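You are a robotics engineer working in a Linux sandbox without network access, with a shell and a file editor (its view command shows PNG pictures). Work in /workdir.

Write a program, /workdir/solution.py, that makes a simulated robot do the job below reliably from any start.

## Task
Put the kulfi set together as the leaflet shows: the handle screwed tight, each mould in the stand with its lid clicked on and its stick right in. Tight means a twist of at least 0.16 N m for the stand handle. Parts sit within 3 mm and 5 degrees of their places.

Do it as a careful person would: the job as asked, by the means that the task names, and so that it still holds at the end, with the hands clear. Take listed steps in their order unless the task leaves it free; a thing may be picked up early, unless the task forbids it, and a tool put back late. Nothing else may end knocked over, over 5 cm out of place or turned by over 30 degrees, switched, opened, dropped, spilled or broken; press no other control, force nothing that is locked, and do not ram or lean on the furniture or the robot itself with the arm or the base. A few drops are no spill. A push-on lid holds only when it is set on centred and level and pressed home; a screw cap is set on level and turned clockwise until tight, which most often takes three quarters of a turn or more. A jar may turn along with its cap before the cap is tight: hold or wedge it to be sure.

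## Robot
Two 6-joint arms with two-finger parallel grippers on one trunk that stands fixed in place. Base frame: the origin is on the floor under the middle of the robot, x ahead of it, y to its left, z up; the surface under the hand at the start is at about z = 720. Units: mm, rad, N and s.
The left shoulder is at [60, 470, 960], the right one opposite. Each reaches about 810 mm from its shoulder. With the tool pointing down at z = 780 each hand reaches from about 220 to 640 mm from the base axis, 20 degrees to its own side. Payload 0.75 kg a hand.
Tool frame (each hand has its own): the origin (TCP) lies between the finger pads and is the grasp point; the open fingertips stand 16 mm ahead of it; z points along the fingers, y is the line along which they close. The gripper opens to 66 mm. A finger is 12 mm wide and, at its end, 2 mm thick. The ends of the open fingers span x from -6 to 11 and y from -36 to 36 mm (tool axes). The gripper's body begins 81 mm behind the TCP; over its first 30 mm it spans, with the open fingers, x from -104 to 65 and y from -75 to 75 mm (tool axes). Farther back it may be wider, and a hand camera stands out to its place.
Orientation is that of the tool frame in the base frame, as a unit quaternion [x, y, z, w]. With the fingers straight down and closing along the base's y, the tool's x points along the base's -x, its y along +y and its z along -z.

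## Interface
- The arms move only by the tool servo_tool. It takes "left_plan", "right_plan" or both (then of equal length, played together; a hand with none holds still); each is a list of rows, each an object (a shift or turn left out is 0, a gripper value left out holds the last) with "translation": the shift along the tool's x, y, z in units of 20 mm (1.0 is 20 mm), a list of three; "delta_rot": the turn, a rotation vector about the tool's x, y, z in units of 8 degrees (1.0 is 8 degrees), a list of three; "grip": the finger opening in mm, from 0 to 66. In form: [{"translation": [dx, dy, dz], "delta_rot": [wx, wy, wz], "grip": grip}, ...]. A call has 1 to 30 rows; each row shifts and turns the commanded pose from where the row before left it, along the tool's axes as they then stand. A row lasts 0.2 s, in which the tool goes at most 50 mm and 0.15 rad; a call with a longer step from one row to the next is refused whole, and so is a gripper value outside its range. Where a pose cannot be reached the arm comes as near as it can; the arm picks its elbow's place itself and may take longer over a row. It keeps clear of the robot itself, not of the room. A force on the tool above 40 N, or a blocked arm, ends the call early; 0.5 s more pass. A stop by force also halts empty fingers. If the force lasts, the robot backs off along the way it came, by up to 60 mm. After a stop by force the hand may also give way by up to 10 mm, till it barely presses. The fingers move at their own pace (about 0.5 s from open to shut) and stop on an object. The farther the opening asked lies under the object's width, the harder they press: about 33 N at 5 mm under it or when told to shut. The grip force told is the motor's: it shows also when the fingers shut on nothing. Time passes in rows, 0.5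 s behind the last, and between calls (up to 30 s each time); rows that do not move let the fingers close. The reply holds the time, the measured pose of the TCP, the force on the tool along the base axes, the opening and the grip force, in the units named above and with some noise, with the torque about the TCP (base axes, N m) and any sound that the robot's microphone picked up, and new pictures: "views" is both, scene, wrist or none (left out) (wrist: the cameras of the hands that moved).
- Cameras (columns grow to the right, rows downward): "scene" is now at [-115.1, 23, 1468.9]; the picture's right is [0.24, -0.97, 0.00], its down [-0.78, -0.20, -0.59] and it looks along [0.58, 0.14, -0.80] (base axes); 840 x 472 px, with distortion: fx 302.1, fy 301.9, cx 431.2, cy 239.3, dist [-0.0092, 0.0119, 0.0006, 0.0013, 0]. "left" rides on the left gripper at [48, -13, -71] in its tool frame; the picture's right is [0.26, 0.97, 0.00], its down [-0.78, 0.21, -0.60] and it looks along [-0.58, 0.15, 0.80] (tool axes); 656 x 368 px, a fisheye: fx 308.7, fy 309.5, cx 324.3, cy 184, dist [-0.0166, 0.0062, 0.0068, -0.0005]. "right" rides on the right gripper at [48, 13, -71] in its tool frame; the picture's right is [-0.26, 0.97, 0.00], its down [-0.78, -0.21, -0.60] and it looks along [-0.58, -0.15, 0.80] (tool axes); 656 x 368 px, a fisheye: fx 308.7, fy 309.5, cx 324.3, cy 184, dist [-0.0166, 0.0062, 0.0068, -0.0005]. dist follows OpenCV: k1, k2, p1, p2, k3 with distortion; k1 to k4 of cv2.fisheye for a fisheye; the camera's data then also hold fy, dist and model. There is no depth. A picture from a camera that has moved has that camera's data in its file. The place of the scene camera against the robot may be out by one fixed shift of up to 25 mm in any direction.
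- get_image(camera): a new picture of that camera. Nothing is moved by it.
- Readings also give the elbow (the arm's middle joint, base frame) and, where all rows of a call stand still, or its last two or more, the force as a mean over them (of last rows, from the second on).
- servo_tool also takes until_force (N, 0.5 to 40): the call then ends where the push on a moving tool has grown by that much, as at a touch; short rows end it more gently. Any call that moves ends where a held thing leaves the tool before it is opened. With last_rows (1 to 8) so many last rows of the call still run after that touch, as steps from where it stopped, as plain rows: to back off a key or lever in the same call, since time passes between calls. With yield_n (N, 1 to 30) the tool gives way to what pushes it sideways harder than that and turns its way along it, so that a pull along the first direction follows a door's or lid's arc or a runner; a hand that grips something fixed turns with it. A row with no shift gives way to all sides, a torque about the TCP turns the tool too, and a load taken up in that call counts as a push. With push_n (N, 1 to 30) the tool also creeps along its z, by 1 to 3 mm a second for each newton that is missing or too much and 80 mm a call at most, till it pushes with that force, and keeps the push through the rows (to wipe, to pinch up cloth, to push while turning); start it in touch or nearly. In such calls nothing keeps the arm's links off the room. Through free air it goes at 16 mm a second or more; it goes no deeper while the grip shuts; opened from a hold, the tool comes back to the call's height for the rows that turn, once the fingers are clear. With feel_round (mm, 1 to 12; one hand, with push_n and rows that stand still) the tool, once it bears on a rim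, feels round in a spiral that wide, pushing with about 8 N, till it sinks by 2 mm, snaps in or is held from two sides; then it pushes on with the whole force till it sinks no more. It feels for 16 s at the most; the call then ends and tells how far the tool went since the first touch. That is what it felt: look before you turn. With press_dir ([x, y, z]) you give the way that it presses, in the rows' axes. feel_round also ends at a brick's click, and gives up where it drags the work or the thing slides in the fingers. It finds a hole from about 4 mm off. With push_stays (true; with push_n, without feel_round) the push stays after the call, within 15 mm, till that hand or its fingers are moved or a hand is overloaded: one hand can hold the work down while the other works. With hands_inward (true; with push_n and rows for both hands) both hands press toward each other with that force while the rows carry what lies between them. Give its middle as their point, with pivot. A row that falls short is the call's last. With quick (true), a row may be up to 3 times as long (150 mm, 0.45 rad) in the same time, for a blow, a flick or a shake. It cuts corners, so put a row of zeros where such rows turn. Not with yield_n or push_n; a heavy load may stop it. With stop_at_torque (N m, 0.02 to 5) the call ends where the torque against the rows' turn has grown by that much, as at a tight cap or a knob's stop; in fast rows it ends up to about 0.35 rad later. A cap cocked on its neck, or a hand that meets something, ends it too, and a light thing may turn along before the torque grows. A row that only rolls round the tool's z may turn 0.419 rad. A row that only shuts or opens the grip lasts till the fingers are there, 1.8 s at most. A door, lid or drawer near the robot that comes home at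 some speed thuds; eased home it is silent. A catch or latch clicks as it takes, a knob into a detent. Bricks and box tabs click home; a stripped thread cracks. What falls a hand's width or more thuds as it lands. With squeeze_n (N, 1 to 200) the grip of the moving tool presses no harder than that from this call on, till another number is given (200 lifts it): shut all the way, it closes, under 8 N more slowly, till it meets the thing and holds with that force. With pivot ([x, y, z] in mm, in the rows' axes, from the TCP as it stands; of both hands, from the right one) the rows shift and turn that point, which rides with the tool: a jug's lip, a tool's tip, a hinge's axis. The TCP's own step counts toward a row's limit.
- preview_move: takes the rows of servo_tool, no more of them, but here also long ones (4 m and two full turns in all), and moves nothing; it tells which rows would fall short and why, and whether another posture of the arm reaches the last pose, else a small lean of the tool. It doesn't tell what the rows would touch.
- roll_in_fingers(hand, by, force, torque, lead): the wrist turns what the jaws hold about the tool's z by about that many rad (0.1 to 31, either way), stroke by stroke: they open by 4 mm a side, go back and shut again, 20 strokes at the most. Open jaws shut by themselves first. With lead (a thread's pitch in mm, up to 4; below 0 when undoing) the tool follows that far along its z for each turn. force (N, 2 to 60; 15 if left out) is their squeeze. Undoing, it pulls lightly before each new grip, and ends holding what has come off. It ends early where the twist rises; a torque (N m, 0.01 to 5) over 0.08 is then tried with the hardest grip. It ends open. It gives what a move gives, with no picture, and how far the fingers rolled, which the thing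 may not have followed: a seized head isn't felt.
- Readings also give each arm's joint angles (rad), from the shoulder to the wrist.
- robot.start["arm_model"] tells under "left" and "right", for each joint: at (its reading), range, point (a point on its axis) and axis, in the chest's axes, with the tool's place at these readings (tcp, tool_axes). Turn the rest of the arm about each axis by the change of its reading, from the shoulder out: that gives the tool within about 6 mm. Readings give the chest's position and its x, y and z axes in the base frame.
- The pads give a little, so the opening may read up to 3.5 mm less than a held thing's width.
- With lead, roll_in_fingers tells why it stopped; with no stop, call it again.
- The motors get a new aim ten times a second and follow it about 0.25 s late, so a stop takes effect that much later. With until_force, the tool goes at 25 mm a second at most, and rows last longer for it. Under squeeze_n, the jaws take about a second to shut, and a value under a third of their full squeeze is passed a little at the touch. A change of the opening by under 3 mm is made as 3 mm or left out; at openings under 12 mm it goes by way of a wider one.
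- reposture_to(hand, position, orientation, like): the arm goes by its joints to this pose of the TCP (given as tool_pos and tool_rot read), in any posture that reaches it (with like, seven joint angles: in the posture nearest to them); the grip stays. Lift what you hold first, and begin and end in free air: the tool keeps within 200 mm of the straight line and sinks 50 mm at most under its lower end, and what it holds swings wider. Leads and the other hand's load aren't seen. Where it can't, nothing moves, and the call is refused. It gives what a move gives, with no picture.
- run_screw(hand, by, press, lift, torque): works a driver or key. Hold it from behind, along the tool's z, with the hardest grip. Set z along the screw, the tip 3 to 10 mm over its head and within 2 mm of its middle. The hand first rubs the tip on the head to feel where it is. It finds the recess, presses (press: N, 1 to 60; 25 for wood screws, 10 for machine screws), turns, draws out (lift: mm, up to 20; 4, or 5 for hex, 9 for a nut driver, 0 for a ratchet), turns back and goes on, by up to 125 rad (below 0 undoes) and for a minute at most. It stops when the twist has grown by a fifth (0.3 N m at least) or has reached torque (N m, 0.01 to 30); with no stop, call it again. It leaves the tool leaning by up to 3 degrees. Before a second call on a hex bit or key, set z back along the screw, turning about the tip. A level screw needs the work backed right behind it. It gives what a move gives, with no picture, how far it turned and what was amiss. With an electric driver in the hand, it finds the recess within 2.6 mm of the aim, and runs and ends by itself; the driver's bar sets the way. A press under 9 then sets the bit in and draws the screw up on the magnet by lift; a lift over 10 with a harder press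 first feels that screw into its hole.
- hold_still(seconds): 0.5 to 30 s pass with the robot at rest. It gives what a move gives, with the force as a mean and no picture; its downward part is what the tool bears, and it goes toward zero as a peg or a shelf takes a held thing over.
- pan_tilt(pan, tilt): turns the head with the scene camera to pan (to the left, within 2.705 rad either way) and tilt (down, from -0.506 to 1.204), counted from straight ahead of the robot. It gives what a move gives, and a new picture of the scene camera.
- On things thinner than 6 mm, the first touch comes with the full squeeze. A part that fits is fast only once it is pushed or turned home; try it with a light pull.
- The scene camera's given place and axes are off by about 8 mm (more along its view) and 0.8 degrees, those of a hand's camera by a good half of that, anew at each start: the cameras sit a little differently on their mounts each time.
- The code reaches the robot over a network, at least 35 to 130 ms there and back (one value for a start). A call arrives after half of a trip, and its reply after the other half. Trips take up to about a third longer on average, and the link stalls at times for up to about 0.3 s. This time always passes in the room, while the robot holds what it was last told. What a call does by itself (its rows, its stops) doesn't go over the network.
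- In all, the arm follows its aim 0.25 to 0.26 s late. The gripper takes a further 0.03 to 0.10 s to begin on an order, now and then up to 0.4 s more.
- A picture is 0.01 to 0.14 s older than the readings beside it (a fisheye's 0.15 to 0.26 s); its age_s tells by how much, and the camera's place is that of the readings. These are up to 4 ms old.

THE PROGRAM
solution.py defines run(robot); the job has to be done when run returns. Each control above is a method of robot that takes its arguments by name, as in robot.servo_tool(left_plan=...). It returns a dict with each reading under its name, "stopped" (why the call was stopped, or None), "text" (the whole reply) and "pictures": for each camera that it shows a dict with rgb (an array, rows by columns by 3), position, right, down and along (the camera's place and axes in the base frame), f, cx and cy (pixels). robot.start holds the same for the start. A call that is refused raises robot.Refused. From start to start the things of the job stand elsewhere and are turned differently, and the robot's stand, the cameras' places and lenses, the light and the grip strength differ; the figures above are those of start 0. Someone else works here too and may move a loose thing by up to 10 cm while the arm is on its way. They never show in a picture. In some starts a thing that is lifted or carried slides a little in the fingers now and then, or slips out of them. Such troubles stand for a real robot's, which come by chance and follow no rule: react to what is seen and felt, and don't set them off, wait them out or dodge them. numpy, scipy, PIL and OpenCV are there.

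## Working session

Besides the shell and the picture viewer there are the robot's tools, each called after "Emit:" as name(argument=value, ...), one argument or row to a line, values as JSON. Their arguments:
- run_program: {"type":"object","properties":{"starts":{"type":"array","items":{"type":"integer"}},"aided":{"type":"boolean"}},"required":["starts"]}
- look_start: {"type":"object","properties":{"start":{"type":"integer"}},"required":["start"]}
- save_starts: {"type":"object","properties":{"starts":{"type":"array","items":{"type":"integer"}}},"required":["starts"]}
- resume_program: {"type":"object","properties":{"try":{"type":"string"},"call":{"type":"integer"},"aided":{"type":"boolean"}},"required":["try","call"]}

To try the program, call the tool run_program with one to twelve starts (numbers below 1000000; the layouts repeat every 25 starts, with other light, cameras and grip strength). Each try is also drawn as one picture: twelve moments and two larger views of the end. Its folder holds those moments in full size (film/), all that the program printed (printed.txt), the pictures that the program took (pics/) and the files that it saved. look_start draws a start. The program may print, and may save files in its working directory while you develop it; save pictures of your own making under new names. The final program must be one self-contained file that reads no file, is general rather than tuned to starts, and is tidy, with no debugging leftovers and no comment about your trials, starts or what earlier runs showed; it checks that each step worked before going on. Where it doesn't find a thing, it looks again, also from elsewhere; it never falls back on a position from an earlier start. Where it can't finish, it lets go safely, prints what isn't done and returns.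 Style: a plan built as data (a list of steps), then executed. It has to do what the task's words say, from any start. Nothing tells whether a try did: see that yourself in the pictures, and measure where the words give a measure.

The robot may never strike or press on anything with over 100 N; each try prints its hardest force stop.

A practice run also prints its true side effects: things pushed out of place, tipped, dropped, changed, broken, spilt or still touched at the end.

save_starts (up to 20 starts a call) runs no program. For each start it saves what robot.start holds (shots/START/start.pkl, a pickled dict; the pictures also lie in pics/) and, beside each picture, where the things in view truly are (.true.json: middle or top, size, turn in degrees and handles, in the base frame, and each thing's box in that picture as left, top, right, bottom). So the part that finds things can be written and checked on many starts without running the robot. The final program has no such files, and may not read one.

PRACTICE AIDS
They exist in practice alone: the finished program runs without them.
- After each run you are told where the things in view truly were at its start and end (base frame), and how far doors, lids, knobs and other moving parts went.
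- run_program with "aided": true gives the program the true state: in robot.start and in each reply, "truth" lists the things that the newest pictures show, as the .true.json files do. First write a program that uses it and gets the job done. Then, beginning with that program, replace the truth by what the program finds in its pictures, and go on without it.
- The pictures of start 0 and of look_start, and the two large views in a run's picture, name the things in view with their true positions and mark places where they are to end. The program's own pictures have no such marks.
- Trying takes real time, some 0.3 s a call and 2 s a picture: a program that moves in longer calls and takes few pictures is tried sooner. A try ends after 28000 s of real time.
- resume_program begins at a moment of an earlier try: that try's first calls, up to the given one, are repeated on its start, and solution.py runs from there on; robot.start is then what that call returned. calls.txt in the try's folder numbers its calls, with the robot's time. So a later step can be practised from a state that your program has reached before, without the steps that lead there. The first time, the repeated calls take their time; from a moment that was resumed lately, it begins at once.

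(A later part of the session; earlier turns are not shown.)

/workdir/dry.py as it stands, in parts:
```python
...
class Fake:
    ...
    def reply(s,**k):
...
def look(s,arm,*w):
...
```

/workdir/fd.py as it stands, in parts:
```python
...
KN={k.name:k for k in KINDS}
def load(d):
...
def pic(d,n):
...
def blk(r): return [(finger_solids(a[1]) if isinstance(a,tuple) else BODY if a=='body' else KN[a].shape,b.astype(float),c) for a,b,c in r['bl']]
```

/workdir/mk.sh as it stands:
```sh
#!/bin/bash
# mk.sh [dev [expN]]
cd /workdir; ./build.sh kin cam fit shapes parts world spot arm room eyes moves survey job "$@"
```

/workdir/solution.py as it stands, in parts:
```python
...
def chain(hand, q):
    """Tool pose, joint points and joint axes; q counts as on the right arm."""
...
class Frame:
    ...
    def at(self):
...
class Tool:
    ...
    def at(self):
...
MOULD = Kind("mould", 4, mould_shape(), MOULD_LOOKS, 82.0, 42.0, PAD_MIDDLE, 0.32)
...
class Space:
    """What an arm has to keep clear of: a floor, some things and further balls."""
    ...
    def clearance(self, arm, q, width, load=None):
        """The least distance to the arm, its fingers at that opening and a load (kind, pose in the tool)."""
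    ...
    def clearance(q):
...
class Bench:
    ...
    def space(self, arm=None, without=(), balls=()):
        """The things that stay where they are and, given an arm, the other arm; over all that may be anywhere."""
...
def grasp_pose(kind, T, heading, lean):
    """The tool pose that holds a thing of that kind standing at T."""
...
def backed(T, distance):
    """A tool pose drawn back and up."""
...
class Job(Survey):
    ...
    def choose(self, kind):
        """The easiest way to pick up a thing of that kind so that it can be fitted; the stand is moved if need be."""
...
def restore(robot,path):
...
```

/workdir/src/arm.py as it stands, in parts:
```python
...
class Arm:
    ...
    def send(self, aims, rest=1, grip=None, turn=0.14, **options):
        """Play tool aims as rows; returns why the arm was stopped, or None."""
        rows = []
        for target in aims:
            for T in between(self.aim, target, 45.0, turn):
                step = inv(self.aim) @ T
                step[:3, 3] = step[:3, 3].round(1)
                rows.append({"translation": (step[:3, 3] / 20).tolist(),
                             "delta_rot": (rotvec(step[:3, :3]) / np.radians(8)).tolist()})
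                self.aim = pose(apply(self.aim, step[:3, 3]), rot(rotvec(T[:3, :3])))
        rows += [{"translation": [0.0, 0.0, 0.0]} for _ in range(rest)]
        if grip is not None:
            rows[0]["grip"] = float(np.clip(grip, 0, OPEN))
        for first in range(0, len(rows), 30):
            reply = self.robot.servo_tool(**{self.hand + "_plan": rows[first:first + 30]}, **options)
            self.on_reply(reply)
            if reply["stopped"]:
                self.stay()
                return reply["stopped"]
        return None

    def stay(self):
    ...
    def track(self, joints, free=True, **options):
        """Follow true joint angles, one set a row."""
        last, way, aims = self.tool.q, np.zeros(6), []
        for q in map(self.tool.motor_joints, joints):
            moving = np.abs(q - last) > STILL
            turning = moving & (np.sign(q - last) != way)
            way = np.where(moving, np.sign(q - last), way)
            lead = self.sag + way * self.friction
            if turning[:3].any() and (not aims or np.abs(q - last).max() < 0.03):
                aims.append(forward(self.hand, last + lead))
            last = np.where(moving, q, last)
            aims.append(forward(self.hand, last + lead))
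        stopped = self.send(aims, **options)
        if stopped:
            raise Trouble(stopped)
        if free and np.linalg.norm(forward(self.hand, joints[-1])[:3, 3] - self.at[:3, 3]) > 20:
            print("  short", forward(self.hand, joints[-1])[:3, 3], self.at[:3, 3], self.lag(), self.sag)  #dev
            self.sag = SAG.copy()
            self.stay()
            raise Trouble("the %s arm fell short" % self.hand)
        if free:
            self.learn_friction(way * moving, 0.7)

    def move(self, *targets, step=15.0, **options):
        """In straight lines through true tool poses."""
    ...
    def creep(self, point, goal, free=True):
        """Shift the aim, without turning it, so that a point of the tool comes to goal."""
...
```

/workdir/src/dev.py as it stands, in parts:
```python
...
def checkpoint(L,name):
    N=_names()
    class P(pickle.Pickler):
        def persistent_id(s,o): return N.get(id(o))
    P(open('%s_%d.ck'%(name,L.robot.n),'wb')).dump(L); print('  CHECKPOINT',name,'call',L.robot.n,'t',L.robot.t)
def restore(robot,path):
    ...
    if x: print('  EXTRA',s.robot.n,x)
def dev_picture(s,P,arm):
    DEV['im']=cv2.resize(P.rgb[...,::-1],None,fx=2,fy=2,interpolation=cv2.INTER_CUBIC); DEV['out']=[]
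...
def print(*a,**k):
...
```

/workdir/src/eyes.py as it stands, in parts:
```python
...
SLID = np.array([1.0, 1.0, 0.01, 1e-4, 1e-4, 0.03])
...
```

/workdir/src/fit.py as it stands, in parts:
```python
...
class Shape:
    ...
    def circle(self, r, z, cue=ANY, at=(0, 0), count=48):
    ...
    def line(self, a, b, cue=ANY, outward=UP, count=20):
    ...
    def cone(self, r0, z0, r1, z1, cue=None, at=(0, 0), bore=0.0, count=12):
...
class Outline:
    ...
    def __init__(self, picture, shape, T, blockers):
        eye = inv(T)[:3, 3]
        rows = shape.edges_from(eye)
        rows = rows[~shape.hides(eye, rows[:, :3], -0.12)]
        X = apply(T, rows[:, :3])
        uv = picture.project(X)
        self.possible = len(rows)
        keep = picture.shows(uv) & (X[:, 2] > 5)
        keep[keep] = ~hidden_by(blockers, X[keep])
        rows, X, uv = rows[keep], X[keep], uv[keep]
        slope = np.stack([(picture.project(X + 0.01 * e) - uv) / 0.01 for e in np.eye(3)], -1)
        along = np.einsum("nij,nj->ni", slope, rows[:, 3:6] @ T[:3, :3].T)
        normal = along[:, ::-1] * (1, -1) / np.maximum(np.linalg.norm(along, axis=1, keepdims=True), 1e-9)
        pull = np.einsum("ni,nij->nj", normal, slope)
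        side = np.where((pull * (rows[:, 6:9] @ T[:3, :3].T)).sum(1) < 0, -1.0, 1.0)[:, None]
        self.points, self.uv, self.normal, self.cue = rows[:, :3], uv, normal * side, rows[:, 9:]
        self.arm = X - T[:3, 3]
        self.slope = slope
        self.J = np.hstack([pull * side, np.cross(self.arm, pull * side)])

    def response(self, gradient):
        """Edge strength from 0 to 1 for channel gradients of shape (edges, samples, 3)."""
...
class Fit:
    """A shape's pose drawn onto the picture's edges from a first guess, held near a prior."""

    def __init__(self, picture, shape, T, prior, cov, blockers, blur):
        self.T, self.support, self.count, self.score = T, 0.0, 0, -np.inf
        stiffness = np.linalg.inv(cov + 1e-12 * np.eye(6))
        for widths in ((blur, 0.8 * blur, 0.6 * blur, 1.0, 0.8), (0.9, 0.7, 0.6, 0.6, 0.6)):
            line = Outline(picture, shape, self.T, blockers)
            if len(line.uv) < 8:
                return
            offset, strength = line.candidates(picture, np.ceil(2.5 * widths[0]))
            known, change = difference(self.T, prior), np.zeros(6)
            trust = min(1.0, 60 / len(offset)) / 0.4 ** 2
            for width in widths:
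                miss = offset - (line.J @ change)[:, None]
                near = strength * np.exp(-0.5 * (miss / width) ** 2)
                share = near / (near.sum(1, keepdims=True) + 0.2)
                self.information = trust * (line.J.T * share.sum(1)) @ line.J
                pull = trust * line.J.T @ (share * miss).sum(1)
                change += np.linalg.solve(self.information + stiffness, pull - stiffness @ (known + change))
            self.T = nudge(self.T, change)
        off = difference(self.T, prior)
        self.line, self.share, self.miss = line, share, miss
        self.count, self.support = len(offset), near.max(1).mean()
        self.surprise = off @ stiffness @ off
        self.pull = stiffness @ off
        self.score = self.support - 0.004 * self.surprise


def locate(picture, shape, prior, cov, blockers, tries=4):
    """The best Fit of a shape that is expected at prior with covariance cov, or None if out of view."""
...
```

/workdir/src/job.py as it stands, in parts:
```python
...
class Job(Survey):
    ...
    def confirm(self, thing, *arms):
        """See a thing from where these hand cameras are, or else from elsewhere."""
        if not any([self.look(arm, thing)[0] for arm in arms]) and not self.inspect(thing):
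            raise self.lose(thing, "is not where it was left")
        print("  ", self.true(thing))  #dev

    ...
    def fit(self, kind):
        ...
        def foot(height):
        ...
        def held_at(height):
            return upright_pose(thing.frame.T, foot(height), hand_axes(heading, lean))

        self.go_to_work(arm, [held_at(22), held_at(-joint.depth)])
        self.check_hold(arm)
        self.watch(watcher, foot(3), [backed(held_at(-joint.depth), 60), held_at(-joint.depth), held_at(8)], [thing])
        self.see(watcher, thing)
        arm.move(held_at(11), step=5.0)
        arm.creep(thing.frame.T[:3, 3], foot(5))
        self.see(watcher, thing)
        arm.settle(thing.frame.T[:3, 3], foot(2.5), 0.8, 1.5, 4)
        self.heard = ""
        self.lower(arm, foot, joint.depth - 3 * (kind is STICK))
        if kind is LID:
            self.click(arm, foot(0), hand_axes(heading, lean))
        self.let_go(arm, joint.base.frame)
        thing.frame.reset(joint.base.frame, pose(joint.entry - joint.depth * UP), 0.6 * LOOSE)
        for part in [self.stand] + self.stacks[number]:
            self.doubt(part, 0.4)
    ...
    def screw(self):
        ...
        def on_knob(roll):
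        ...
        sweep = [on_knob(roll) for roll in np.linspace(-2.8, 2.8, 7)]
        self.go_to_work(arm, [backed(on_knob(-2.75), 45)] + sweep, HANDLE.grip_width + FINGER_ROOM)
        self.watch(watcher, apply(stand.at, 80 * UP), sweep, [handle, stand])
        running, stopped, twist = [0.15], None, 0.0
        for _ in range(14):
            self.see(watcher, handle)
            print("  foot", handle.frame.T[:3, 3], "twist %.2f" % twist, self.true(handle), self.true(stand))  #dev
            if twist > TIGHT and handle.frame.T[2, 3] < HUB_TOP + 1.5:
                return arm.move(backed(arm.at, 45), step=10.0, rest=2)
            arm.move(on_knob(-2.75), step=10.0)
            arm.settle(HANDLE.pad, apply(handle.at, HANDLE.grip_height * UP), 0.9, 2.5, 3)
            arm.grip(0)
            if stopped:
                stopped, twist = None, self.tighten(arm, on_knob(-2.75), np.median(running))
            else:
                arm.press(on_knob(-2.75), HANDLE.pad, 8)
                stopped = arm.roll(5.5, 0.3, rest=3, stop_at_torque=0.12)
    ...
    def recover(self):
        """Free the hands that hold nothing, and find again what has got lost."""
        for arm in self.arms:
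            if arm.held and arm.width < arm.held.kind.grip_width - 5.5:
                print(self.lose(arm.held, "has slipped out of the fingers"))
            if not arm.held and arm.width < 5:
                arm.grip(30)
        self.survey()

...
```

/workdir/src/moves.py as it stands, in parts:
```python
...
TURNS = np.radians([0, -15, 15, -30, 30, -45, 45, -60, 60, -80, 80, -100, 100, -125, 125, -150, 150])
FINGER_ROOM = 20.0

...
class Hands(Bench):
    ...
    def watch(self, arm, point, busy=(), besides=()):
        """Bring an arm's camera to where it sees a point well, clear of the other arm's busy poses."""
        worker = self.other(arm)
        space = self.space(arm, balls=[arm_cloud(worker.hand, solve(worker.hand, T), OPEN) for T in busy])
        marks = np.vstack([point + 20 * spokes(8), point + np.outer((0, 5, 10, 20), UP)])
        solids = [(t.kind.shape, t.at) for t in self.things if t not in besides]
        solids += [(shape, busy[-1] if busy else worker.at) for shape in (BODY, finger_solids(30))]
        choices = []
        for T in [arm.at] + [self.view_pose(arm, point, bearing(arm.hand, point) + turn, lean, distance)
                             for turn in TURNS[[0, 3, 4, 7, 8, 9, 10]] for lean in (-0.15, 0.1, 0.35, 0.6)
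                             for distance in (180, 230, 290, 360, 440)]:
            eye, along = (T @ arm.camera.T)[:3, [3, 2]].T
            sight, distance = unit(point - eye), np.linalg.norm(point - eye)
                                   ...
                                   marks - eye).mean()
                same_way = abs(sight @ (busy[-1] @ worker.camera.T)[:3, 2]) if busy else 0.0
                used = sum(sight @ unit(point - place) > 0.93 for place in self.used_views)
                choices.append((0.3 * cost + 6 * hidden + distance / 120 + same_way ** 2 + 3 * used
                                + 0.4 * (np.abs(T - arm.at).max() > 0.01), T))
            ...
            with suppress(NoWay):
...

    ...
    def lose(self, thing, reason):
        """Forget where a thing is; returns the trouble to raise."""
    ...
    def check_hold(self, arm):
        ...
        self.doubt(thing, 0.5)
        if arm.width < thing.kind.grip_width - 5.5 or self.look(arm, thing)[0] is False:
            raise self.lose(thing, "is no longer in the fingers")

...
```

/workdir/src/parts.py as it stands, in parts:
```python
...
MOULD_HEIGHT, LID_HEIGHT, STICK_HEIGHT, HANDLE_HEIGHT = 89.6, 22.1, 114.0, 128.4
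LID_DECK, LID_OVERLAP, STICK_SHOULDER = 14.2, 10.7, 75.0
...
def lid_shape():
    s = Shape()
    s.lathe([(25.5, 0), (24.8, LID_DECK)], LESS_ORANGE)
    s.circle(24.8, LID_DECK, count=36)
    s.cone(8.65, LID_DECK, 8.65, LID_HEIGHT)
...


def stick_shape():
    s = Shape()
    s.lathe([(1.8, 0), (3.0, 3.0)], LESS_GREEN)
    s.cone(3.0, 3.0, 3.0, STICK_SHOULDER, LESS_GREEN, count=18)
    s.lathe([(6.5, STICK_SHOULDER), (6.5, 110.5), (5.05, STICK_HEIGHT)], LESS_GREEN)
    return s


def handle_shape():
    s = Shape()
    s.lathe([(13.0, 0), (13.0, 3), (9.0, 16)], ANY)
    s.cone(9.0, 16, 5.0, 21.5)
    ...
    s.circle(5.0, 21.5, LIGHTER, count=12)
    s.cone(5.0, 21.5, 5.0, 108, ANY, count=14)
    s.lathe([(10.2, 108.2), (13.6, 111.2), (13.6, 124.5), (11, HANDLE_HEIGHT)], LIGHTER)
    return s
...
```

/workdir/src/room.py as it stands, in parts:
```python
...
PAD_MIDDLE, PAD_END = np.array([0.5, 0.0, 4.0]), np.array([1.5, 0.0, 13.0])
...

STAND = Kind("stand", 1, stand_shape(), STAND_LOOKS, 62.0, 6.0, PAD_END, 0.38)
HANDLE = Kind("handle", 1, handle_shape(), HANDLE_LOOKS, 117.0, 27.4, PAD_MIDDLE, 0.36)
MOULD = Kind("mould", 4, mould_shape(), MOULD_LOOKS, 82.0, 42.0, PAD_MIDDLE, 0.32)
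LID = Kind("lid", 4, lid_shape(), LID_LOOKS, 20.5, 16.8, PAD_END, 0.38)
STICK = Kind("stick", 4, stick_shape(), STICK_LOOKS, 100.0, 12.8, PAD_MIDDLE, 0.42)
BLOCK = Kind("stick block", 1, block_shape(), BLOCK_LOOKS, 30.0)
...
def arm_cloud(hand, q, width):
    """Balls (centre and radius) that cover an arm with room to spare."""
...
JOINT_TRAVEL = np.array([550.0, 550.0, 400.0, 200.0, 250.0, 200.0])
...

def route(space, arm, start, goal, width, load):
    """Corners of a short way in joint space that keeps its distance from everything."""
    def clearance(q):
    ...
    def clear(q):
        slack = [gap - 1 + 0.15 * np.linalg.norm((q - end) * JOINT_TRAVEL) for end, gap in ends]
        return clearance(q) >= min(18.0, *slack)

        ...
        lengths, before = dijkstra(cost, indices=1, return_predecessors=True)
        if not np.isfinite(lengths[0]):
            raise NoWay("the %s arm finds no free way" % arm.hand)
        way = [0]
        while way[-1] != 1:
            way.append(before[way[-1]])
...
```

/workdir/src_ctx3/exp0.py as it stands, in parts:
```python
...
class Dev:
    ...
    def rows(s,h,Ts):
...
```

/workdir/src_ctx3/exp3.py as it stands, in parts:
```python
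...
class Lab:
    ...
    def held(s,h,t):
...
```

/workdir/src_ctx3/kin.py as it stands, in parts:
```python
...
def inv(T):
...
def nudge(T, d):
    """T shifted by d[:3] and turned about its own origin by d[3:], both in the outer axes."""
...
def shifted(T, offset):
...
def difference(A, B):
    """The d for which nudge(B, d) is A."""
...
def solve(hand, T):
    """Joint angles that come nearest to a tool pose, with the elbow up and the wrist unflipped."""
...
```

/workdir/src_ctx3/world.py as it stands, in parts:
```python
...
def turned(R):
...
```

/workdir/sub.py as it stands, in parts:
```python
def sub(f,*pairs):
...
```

```bash
cd /workdir && python3 - <<'E'
from sub import sub
sub('parts.py',
("[(1.8, 0), (3.0, 3.0)]","[(1.7, 0), (2.8, 3.5)]"),("s.cone(3.0, 3.0, 3.0,","s.cone(2.8, 3.5, 2.94,"),
("[(6.5, STICK_SHOULDER), (6.5, 110.5), (5.05, STICK_HEIGHT)]","[(6.36, STICK_SHOULDER), (6.5, 110.3), (4.9, STICK_HEIGHT)]"),
("[(13.0, 0), (13.0, 3), (9.0, 16)]","[(12.9, 0), (12.9, 3.2), (9.0, 16)]"),("5.0, 108,","4.9, 108,"),("(10.2, 108.2)","(9.4, 108.1)"),
("[(25.5, 0), (24.8, LID_DECK)]","[(25.45, 0), (24.75, LID_DECK)]"),("s.circle(24.8,","s.circle(24.75,"),("8.65,","8.6,"))
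sub('fit.py',
("""        side = np.where((pull * (rows[:, 6:9] @ T[:3, :3].T)).sum(1) < 0, -1.0, 1.0)[:, None]
""","""        swell = (pull * (rows[:, 6:9] @ T[:3, :3].T)).sum(1, keepdims=True)
        side = np.where(swell < 0, -1.0, 1.0)
"""),
("""np.cross(self.arm, pull * side)])
""","""np.cross(self.arm, pull * side)])
        self.swelling = np.hstack([0.2 * np.abs(side), 0.08 * np.abs(swell)])
"""),
('''"""A shape's pose drawn onto the picture's edges from a first guess, held near a prior."""''',
 '''"""A shape's pose drawn onto the picture's edges from a first guess, held near a prior.

    All edges together may lie a little outward or inward, from blur and from the shape's own errors.
    """'''),
("""        stiffness = np.linalg.inv(cov + 1e-12 * np.eye(6))
        for widths""","""        stiffness, change = np.eye(8), np.zeros(8)
        stiffness[:6, :6] = np.linalg.inv(cov + 1e-12 * np.eye(6))
        for widths"""),
("""            known, change = difference(self.T, prior), np.zeros(6)
""","""            known, change[:6] = np.r_[difference(self.T, prior), 0, 0], 0
            J = np.hstack([line.J, line.swelling])
"""),
("miss = offset - (line.J @ change)[:, None]","miss = offset - (J @ change)[:, None]"),
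("""                self.information = trust * (line.J.T * share.sum(1)) @ line.J
                pull = trust * line.J.T @ (share * miss).sum(1)
                change += np.linalg.solve(self.information + stiffness, pull - stiffness @ (known + change))
            self.T = nudge(self.T, change)
""","""                H = trust * (J.T * share.sum(1)) @ J
                pull = trust * J.T @ (share * miss).sum(1)
                change += np.linalg.solve(H + stiffness, pull - stiffness @ (known + change))
            self.T = nudge(self.T, change[:6])
"""),
("""        self.line, self.share, self.miss = line, share, miss
""","""        self.line, self.share, self.miss = line, share, miss  #dev
        self.information = H[:6, :6] - H[:6, 6:] @ np.linalg.solve(H[6:, 6:] + np.eye(2), H[6:, :6])
"""),
("""off @ stiffness @ off
        self.pull = stiffness @ off
""","""off @ stiffness[:6, :6] @ off
"""))
E
./mk.sh dev; cat > t26.py <<'E'
"""support statistics of true and displaced priors"""
from fd import *
import sys,random
rng=np.random.default_rng(0); out=[]
for d in sorted(glob.glob('runs/023_*')):
    if d.endswith('33'): continue
    R=[r for r in load(d) if 'kind' in r and r['seen']]; first={}
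    for r in R: first.setdefault((r['n'],r['id']),r)
    ns=sorted({n for n,_ in first})[::5]
    for n in ns:
        P=pic(d,n)
        for (m,i),r in first.items():
            if m!=n: continue
            K=KN[r['kind']]; bl=blk(r); dist=np.linalg.norm(r['T'][:3,3]); cls='held' if r['held'] and dist<200 else 'heldfar' if r['held'] else 'on' if r['on'] and K is not STAND else 'free'
            f=locate(P,K.shape,r['T'],r['cov'],bl)
            if f: out.append((r['kind'],cls,1,f.count,f.support,f.luck,d,n))
            if cls=='free':
                a=rng.uniform(0,7); T=shifted(r['T'],r['cam'][:3,:3].T@np.array([np.cos(a),np.sin(a),0])*rng.uniform(55,80))
                A=turned(r['cam'][:3,:3].T); s=rng.choice([0,3,10])
                f=locate(P,K.shape,T,r['cov']+A@np.diag((s*SLID)**2)@A.T,bl)
                if f: out.append((r['kind'],cls,0,f.count,f.support,f.luck,d,n))
pickle.dump(out,open('v/sup.pkl','wb'))
for key in sorted({o[:3] for o in out}):
    v=np.array([o[4]-o[5] for o in out if o[:3]==key and o[3]>=(120 if key[0]=='stand' else 22)])
    if len(v): print(key,len(v),np.percentile(v,[0,1,5,25,50,75,95,99,100]).round(2))
E
time python3 t26.py
```

```text
('handle', 'free', 0) 14 [-0.06 -0.06 -0.05  0.    0.01  0.04  0.16  0.18  0.19]
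('handle', 'free', 1) 19 [0.48 0.48 0.49 0.56 0.62 0.68 0.77 0.79 0.79]
('handle', 'held', 1) 6 [0.47 0.47 0.47 0.49 0.51 0.51 0.56 0.57 0.57]
('handle', 'heldfar', 1) 3 [0.49 0.49 0.5  0.55 0.62 0.66 0.68 0.69 0.69]
('handle', 'on', 1) 177 [0.34 0.4  0.49 0.57 0.63 0.68 0.75 0.82 0.84]
('lid', 'free', 0) 126 [-0.14 -0.14 -0.1  -0.04  0.01  0.05  0.11  0.59  0.71]
('lid', 'free', 1) 167 [-0.02  0.06  0.68  0.76  0.81  0.85  0.89  0.94  0.97]
('lid', 'held', 1) 21 [0.46 0.47 0.47 0.51 0.52 0.56 0.64 0.64 0.64]
('lid', 'heldfar', 1) 12 [0.47 0.48 0.5  0.67 0.68 0.73 0.77 0.77 0.77]
('lid', 'on', 1) 271 [0.52 0.59 0.67 0.74 0.78 0.82 0.87 0.93 0.97]
('mould', 'free', 0) 100 [-0.16 -0.15 -0.1  -0.03  0.02  0.07  0.18  0.23  0.37]
('mould', 'free', 1) 120 [0.13 0.28 0.35 0.51 0.63 0.74 0.81 0.86 0.87]
('mould', 'held', 1) 15 [0.59 0.59 0.61 0.63 0.66 0.67 0.7  0.7  0.7 ]
('mould', 'heldfar', 1) 18 [0.34 0.34 0.34 0.4  0.42 0.47 0.55 0.57 0.58]
('mould', 'on', 1) 173 [0.27 0.32 0.36 0.45 0.57 0.7  0.83 0.86 0.88]
('stand', 'free', 0) 203 [0.02 0.03 0.06 0.1  0.14 0.19 0.29 0.33 0.5 ]
('stand', 'free', 1) 227 [0.45 0.46 0.52 0.57 0.62 0.66 0.7  0.73 0.75]
('stick', 'free', 0) 80 [-0.2  -0.2  -0.15 -0.09 -0.04  0.06  0.54  0.7   0.76]
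('stick', 'free', 1) 116 [0.39 0.53 0.72 0.78 0.81 0.84 0.9  0.91 0.91]
('stick', 'held', 1) 16 [0.42 0.43 0.49 0.67 0.69 0.71 0.73 0.74 0.74]
('stick', 'heldfar', 1) 20 [0.67 0.67 0.68 0.75 0.8  0.82 0.86 0.86 0.86]
('stick', 'on', 1) 65 [0.77 0.78 0.8  0.84 0.86 0.91 0.95 0.95 0.96]
real	1m2.621s
user	1m0.861s
sys	0m2.947s
```

```bash
cd /workdir && cat > ck.py <<'E'
import pickle,glob,numpy as np,solution as S,builtins
from solution import *
print=builtins.print; S.print=print
class Nil:
    start={}; Refused=Exception
def ck(path):
    J=restore(Nil(),glob.glob(path)[0]); return J
E
cat > t27.py <<'E'
from ck import *
J=ck('runs/023_start36/s05_*.ck')
w=J.choose(MOULD); a=w.arm; print(w.thing.at[:3,3],w.cost,np.degrees([w.lean,w.heading]))
G=backed(grasp_pose(MOULD,w.thing.at,w.heading,w.lean),70); sp=J.space(a)
print(a.at[:3,3],a.width,a.joints,solve('left',G),sp.clearance(a,a.joints,a.width),sp.clearance(a,solve('left',G),a.width),sp.floor)
for t in J.things: print(t.kind.name,t.at[:3,3],Space([t]).clearance(a,a.joints,a.width).round(),Space([t]).clearance(a,solve('left',G),a.width).round())
J=ck('runs/023_start39/s05_*.ck')
w=J.choose(MOULD); a=w.arm; G=backed(grasp_pose(MOULD,w.thing.at,w.heading,w.lean),70)
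print(chain('right',solve('right',G))[1],solve('right',G),chain('left',J.arms[0].joints)[1],J.arms[0].at[:3,3],a.tool.errors[:6])
E
python3 t27.py; sed -n 120,137p runs/023_start39/calls.txt; ls runs/023_start39/film
```

```text
CHOOSE mould left lean 24 pick 0.5 put 0.2
[592.27 119.34 718.97] 0.48688268304543825 [ 24.   -33.38]
[427.6   48.76 913.12] 47.2 [-0.86  0.86  0.71  0.01  1.61 -2.75] [-0.58  0.75  1.11 -0.    0.86  0.  ] 9.231451237396525 40.507039968851316 720.0
stand [426.58  49.97 718.98] 109.0 75.0
handle [426.57  49.99 773.16] 9.0 61.0
mould [494.25 312.45 718.93] 182.0 91.0
mould [407.99 226.19 718.95] 182.0 113.0
mould [295.1  170.91 718.97] 182.0 142.0
mould [592.27 119.34 718.97] 182.0 41.0
lid [ 354.17 -162.04  719.03] 182.0 142.0
lid [ 414.95 -255.68  719.06] 182.0 142.0
lid [ 424.81 -121.62  719.  ] 182.0 142.0
lid [ 508.54 -250.02  719.05] 182.0 142.0
stick [ 680.25 -200.56  727.03] 182.0 142.0
stick [ 683.98 -150.14  727.02] 182.0 142.0
stick [689.73 -49.41 726.99] 182.0 142.0
stick [686.63 -99.96 727.  ] 182.0 142.0
stick block [ 680.5  -127.2   719.01] 182.0 142.0
leaflet [762.6    0.92 718.98] 182.0 142.0
CHOOSE mould right lean 35 pick 1.0 put 0.0
[[  60.   -470.    960.  ]
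 [  60.   -470.    960.  ]
 [ 151.73 -233.23 1130.51]
 [ 254.14   31.07 1032.23]
 [ 254.14   31.07 1032.23]
 [ 254.14   31.07 1032.23]] [ 1.2   0.78  1.12  0.    0.63 -0.  ] [[  60.    470.    960.  ]
 [  60.    470.    960.  ]
 [ 201.14  336.46 1196.21]
 [ 414.73  134.38 1136.71]
 [ 414.73  134.38 1136.71]
 [ 414.73  134.38 1136.71]] [415.4  134.89 936.96] [-0.01 -0.    0.01 -0.03  0.03 -0.03]
120 225.9 s servo_tool
121 226.9 s servo_tool
122 228.0 s servo_tool
123 228.1 s get_image
124 230.6 s servo_tool
125 237.0 s servo_tool
126 240.7 s servo_tool
127 241.5 s reposture_to
128 244.7 s servo_tool
129 245.5 s reposture_to
130 248.6 s servo_tool
131 249.4 s reposture_to
132 252.5 s servo_tool
133 253.3 s reposture_to
134 256.4 s servo_tool
135 257.4 s servo_tool
136 257.6 s get_image
137 259.6 s servo_tool
00_0s.png
01_27s.png
02_72s.png
03_109s.png
04_160s.png
05_226s.png
06_353s.png
07_491s.png
08_621s.png
09_732s.png
10_857s.png
11_955s.png
```

```bash
cd /workdir && cat > t27.py <<'E'
from ck import *
from fd import load
J=ck('runs/023_start39/s05_*.ck')
w=J.choose(MOULD); a=w.arm; g=grasp_pose(MOULD,w.thing.at,w.heading,w.lean);G=backed(g,70); o=J.arms[0]
sp=Space([], [arm_cloud(o.hand,o.joints,o.width)]); print([sp.clearance(a,solve('right',T),66) for T in(G,g)],a.sag*1e3,a.friction*1e3,a.at[:3,3])
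for r in load('runs/023_start39'):
    if r['n'] in(123,136,138,140) and r.get('kind')=='stand': print(r['n'],[(r['cam']@r['bl'][i][1])[:3,3] for i in(0,1)])
E
python3 t27.py; grep -A12 "look 136" runs/023_start39/log.txt | cut -c1-120
```

```text
CHOOSE mould right lean 35 pick 1.0 put 0.0
[np.float64(-25.09503244007682), np.float64(-0.19185204111329313)] [  0.71 -12.82  -8.23   9.82   0.12  -5.8 ] [ 4.5 11.5  8.   4.   3.   5. ] [ 384.25 -103.07  910.  ]
123 [array([415.43, 134.81, 892.2 ]), array([ 384.11, -103.07,  909.91])]
136 [array([ 317.98,  549.3 , 1024.76]), array([295.82, 132.57, 850.27])]
138 [array([ 317.75,  549.27, 1024.69]), array([301.04, 151.53, 824.92])]
140 [array([ 317.54,  549.35, 1024.53]), array([305.2 , 163.9 , 802.86])]
  look 136 right stand n691 s0.66-0.03 x6; mould n117 s0.79-0.06 x6 | mould!!,n95,s0.35-0.00,x4
  look 138 right stand n648 s0.66-0.02 x6; mould n115 s0.77-0.06 x2 | 
  look 140 right stand n517 s0.62-0.03 x6; mould n117 s0.70-0.06 x1 | mould!!,n107,s0.39-0.05,x1 mould!!,n98,s0.28-0.00,
    miss [0.5 0.9 1.9]
    miss [ 0.2 -0.7 -2.2]
    miss [0.8 0.5 0.5]
  look 145 right stand n579 s0.68-0.02 x4; mould n112 s0.70-0.11 x1 | 
  look 147 right stand n385 s0.68-0.04 x4; mould n111 s0.66-0.08 x0 | 
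  look 150 left stand n667 s0.54-0.03 x4; mould!! n89 s0.36-0.05 x1; mould!! n42 s0.46-0.18 x15; mould!! n43 s0.48-0.21 
  look 153 left stand n638 s0.54-0.00 x3; mould n91 s0.38-0.05 x5 | 
    miss [-0.1 -0.6 -1.8]
    miss [-0.2 -0.2 -0.1]
    lower -1.5 [ 0.21  0.02 -1.09] [ -6.  -11.5   2.1]
```

```bash
cd /workdir && python3 - <<'E'
from sub import sub
sub('room.py',("PAD_END, 0.38)\nHANDLE","PAD_END, 0.4)\nHANDLE"),("PAD_MIDDLE, 0.36)","PAD_MIDDLE, 0.32)"),("82.0, 42.0, PAD_MIDDLE, 0.32)","82.0, 42.0, PAD_MIDDLE, 0.29)"),("PAD_END, 0.38)","PAD_END, 0.35)"),("PAD_MIDDLE, 0.42)","PAD_MIDDLE, 0.38)"),
("def route(space, arm, start, goal, width, load):\n    \"\"\"Corners of a short way in joint space that keeps its distance from everything.\"\"\"",
 "def route(space, arm, start, goal, width, load, distance=18.0):\n    \"\"\"Corners of a short way in joint space that keeps its distance from everything, but for its ends.\"\"\""),
("""        slack = [gap - 1 + 0.15 * np.linalg.norm((q - end) * JOINT_TRAVEL) for end, gap in ends]
        return clearance(q) >= min(18.0, *slack)""",
"""        slack = [gap - 1 + distance / 120 * max(0.0, np.linalg.norm((q - end) * JOINT_TRAVEL) - 25) for end, gap in ends]
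        return clearance(q) >= min(distance, *slack)"""),
("""        if not np.isfinite(lengths[0]):
""","""        if not np.isfinite(lengths[0]):
            if distance > 8:
                return route(space, arm, start, goal, width, load, 8.0)
"""))
sub('arm.py',("self.at[:3, 3]) > 20:","self.at[:3, 3]) > 40:"),
("        rows = []\n        for target","        rows = []\n        dev = dict(hand=self.hand, q0=self.tool.q, a0=solve(self.hand, self.aim), aims=[solve(self.hand, T) for T in aims[-3:]])  #dev\n        for target"),
("""                return reply["stopped"]
""","""                return reply["stopped"]
        dev_move(self, dev, rest)  #dev
"""))
sub('dev.py',("def dev_picture(","""def dev_move(A,d,rest):
    f=sys._getframe(2); pickle.dump(dict(d,n=A.robot.n,t=A.robot.t,q=A.tool.q,a=solve(A.hand,A.aim),rest=rest,by=f.f_code.co_name,free=f.f_locals.get('free'),held=A.held and A.held.kind.name,F=np.r_[A.force,A.moment],w=A.width),_DUMP)
def dev_picture("""),
("    P(open('%s_%d.ck'%(name,L.robot.n),'wb')).dump(L);","    if L.table_view: L.table_view.maps=None\n    P(open('%s_%d.ck'%(name,L.robot.n),'wb')).dump(L);"))
sub('moves.py',
("""        if arm.width < thing.kind.grip_width - 5.5 or self.look(arm, thing)[0] is False:
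            raise self.lose(thing, "is no longer in the fingers")""",
"""        self.look(arm, thing)
        if arm.width < EMPTY:
            raise self.lose(thing, "is no longer in the fingers")"""),
("FINGER_ROOM = 20.0","FINGER_ROOM, EMPTY = 20.0, 3.5"),
("same_way = abs(sight @ (busy[-1] @ worker.camera.T)[:3, 2]) if busy else 0.0","head_on = 1 - (sight @ busy[-1][:3, 1]) ** 2 if busy else 0.0"),
("same_way ** 2","1.2 * head_on ** 2"))
sub('job.py',
("arm.width < arm.held.kind.grip_width - 5.5","arm.width < EMPTY"),("arm.width < 5:","arm.width < EMPTY:"),
("""        arm.creep(thing.frame.T[:3, 3], foot(5))
""","""        arm.creep(thing.frame.T[:3, 3], foot(5))
        self.check_hold(arm)
"""),
("return arm.move(backed(arm.at, 45), step=10.0, rest=2)","return arm.move(backed(on_knob(-2.75), 50), step=10.0, rest=2)"))
E
./mk.sh dev && python3 dry.py 1 11 | cut -c1-900
```

```text
== 1 cpu 24 robot 708 pics 166
handle L 12 0.0 0.0 | mould L 24 0.6 0.3 | mould L 24 0.7 0.4 | mould L 24 1.0 0.7 | STAND [402.  41.] [ 0.    0.   -2.62] 10.0 [] | mould L 24 1.0 0.1 | mould L 24 1.0 0.2 | lid R 12 0.0 0.0 | lid R 12 0.1 0.6 | lid R 35 1.3 1.5 | STAND [401.7   40.67] [-20.71 -77.27  -2.62] 10.0 [] | lid R 0 0.0 0.0 | lid R 0 3.6 0.1 | stick R 12 0.0 0.0 | stick R 12 0.0 0.1 | stick R 24 0.1 1.9 | STAND [380.5  -37.15] [0.   0.   2.88] 10.0 [] | stick R 12 0.0 0.0 | stick R 24 0.1 0.0
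== 11 cpu 20 robot 717 pics 166
handle L 12 0.0 0.0 | mould L 24 0.5 0.2 | mould L 24 0.5 0.4 | mould R 35 1.0 0.4 | STAND [427.  50.] [-6.47 24.15  2.36] 10.0 [] | mould L 24 0.7 0.2 | mould L 24 0.7 0.3 | lid R 12 0.0 0.5 | lid R 35 1.2 0.1 | STAND [420.88  74.11] [-40.   -69.28   2.88] 10.0 [] | lid R 12 0.0 0.0 | lid R 12 0.1 0.7 | lid R 12 0.2 0.8 | stick R 35 0.8 0.5 | stick R 45 1.4 1.0 | stick R 45 1.7 1.4 | STAND [381.14   4.97] [-20.71 -77.27   1.31] 10.0 [] | stick R 45 1.7 1.5 | stick R 65 4.1 6.2 | stick R 65 4.1 6.2
```

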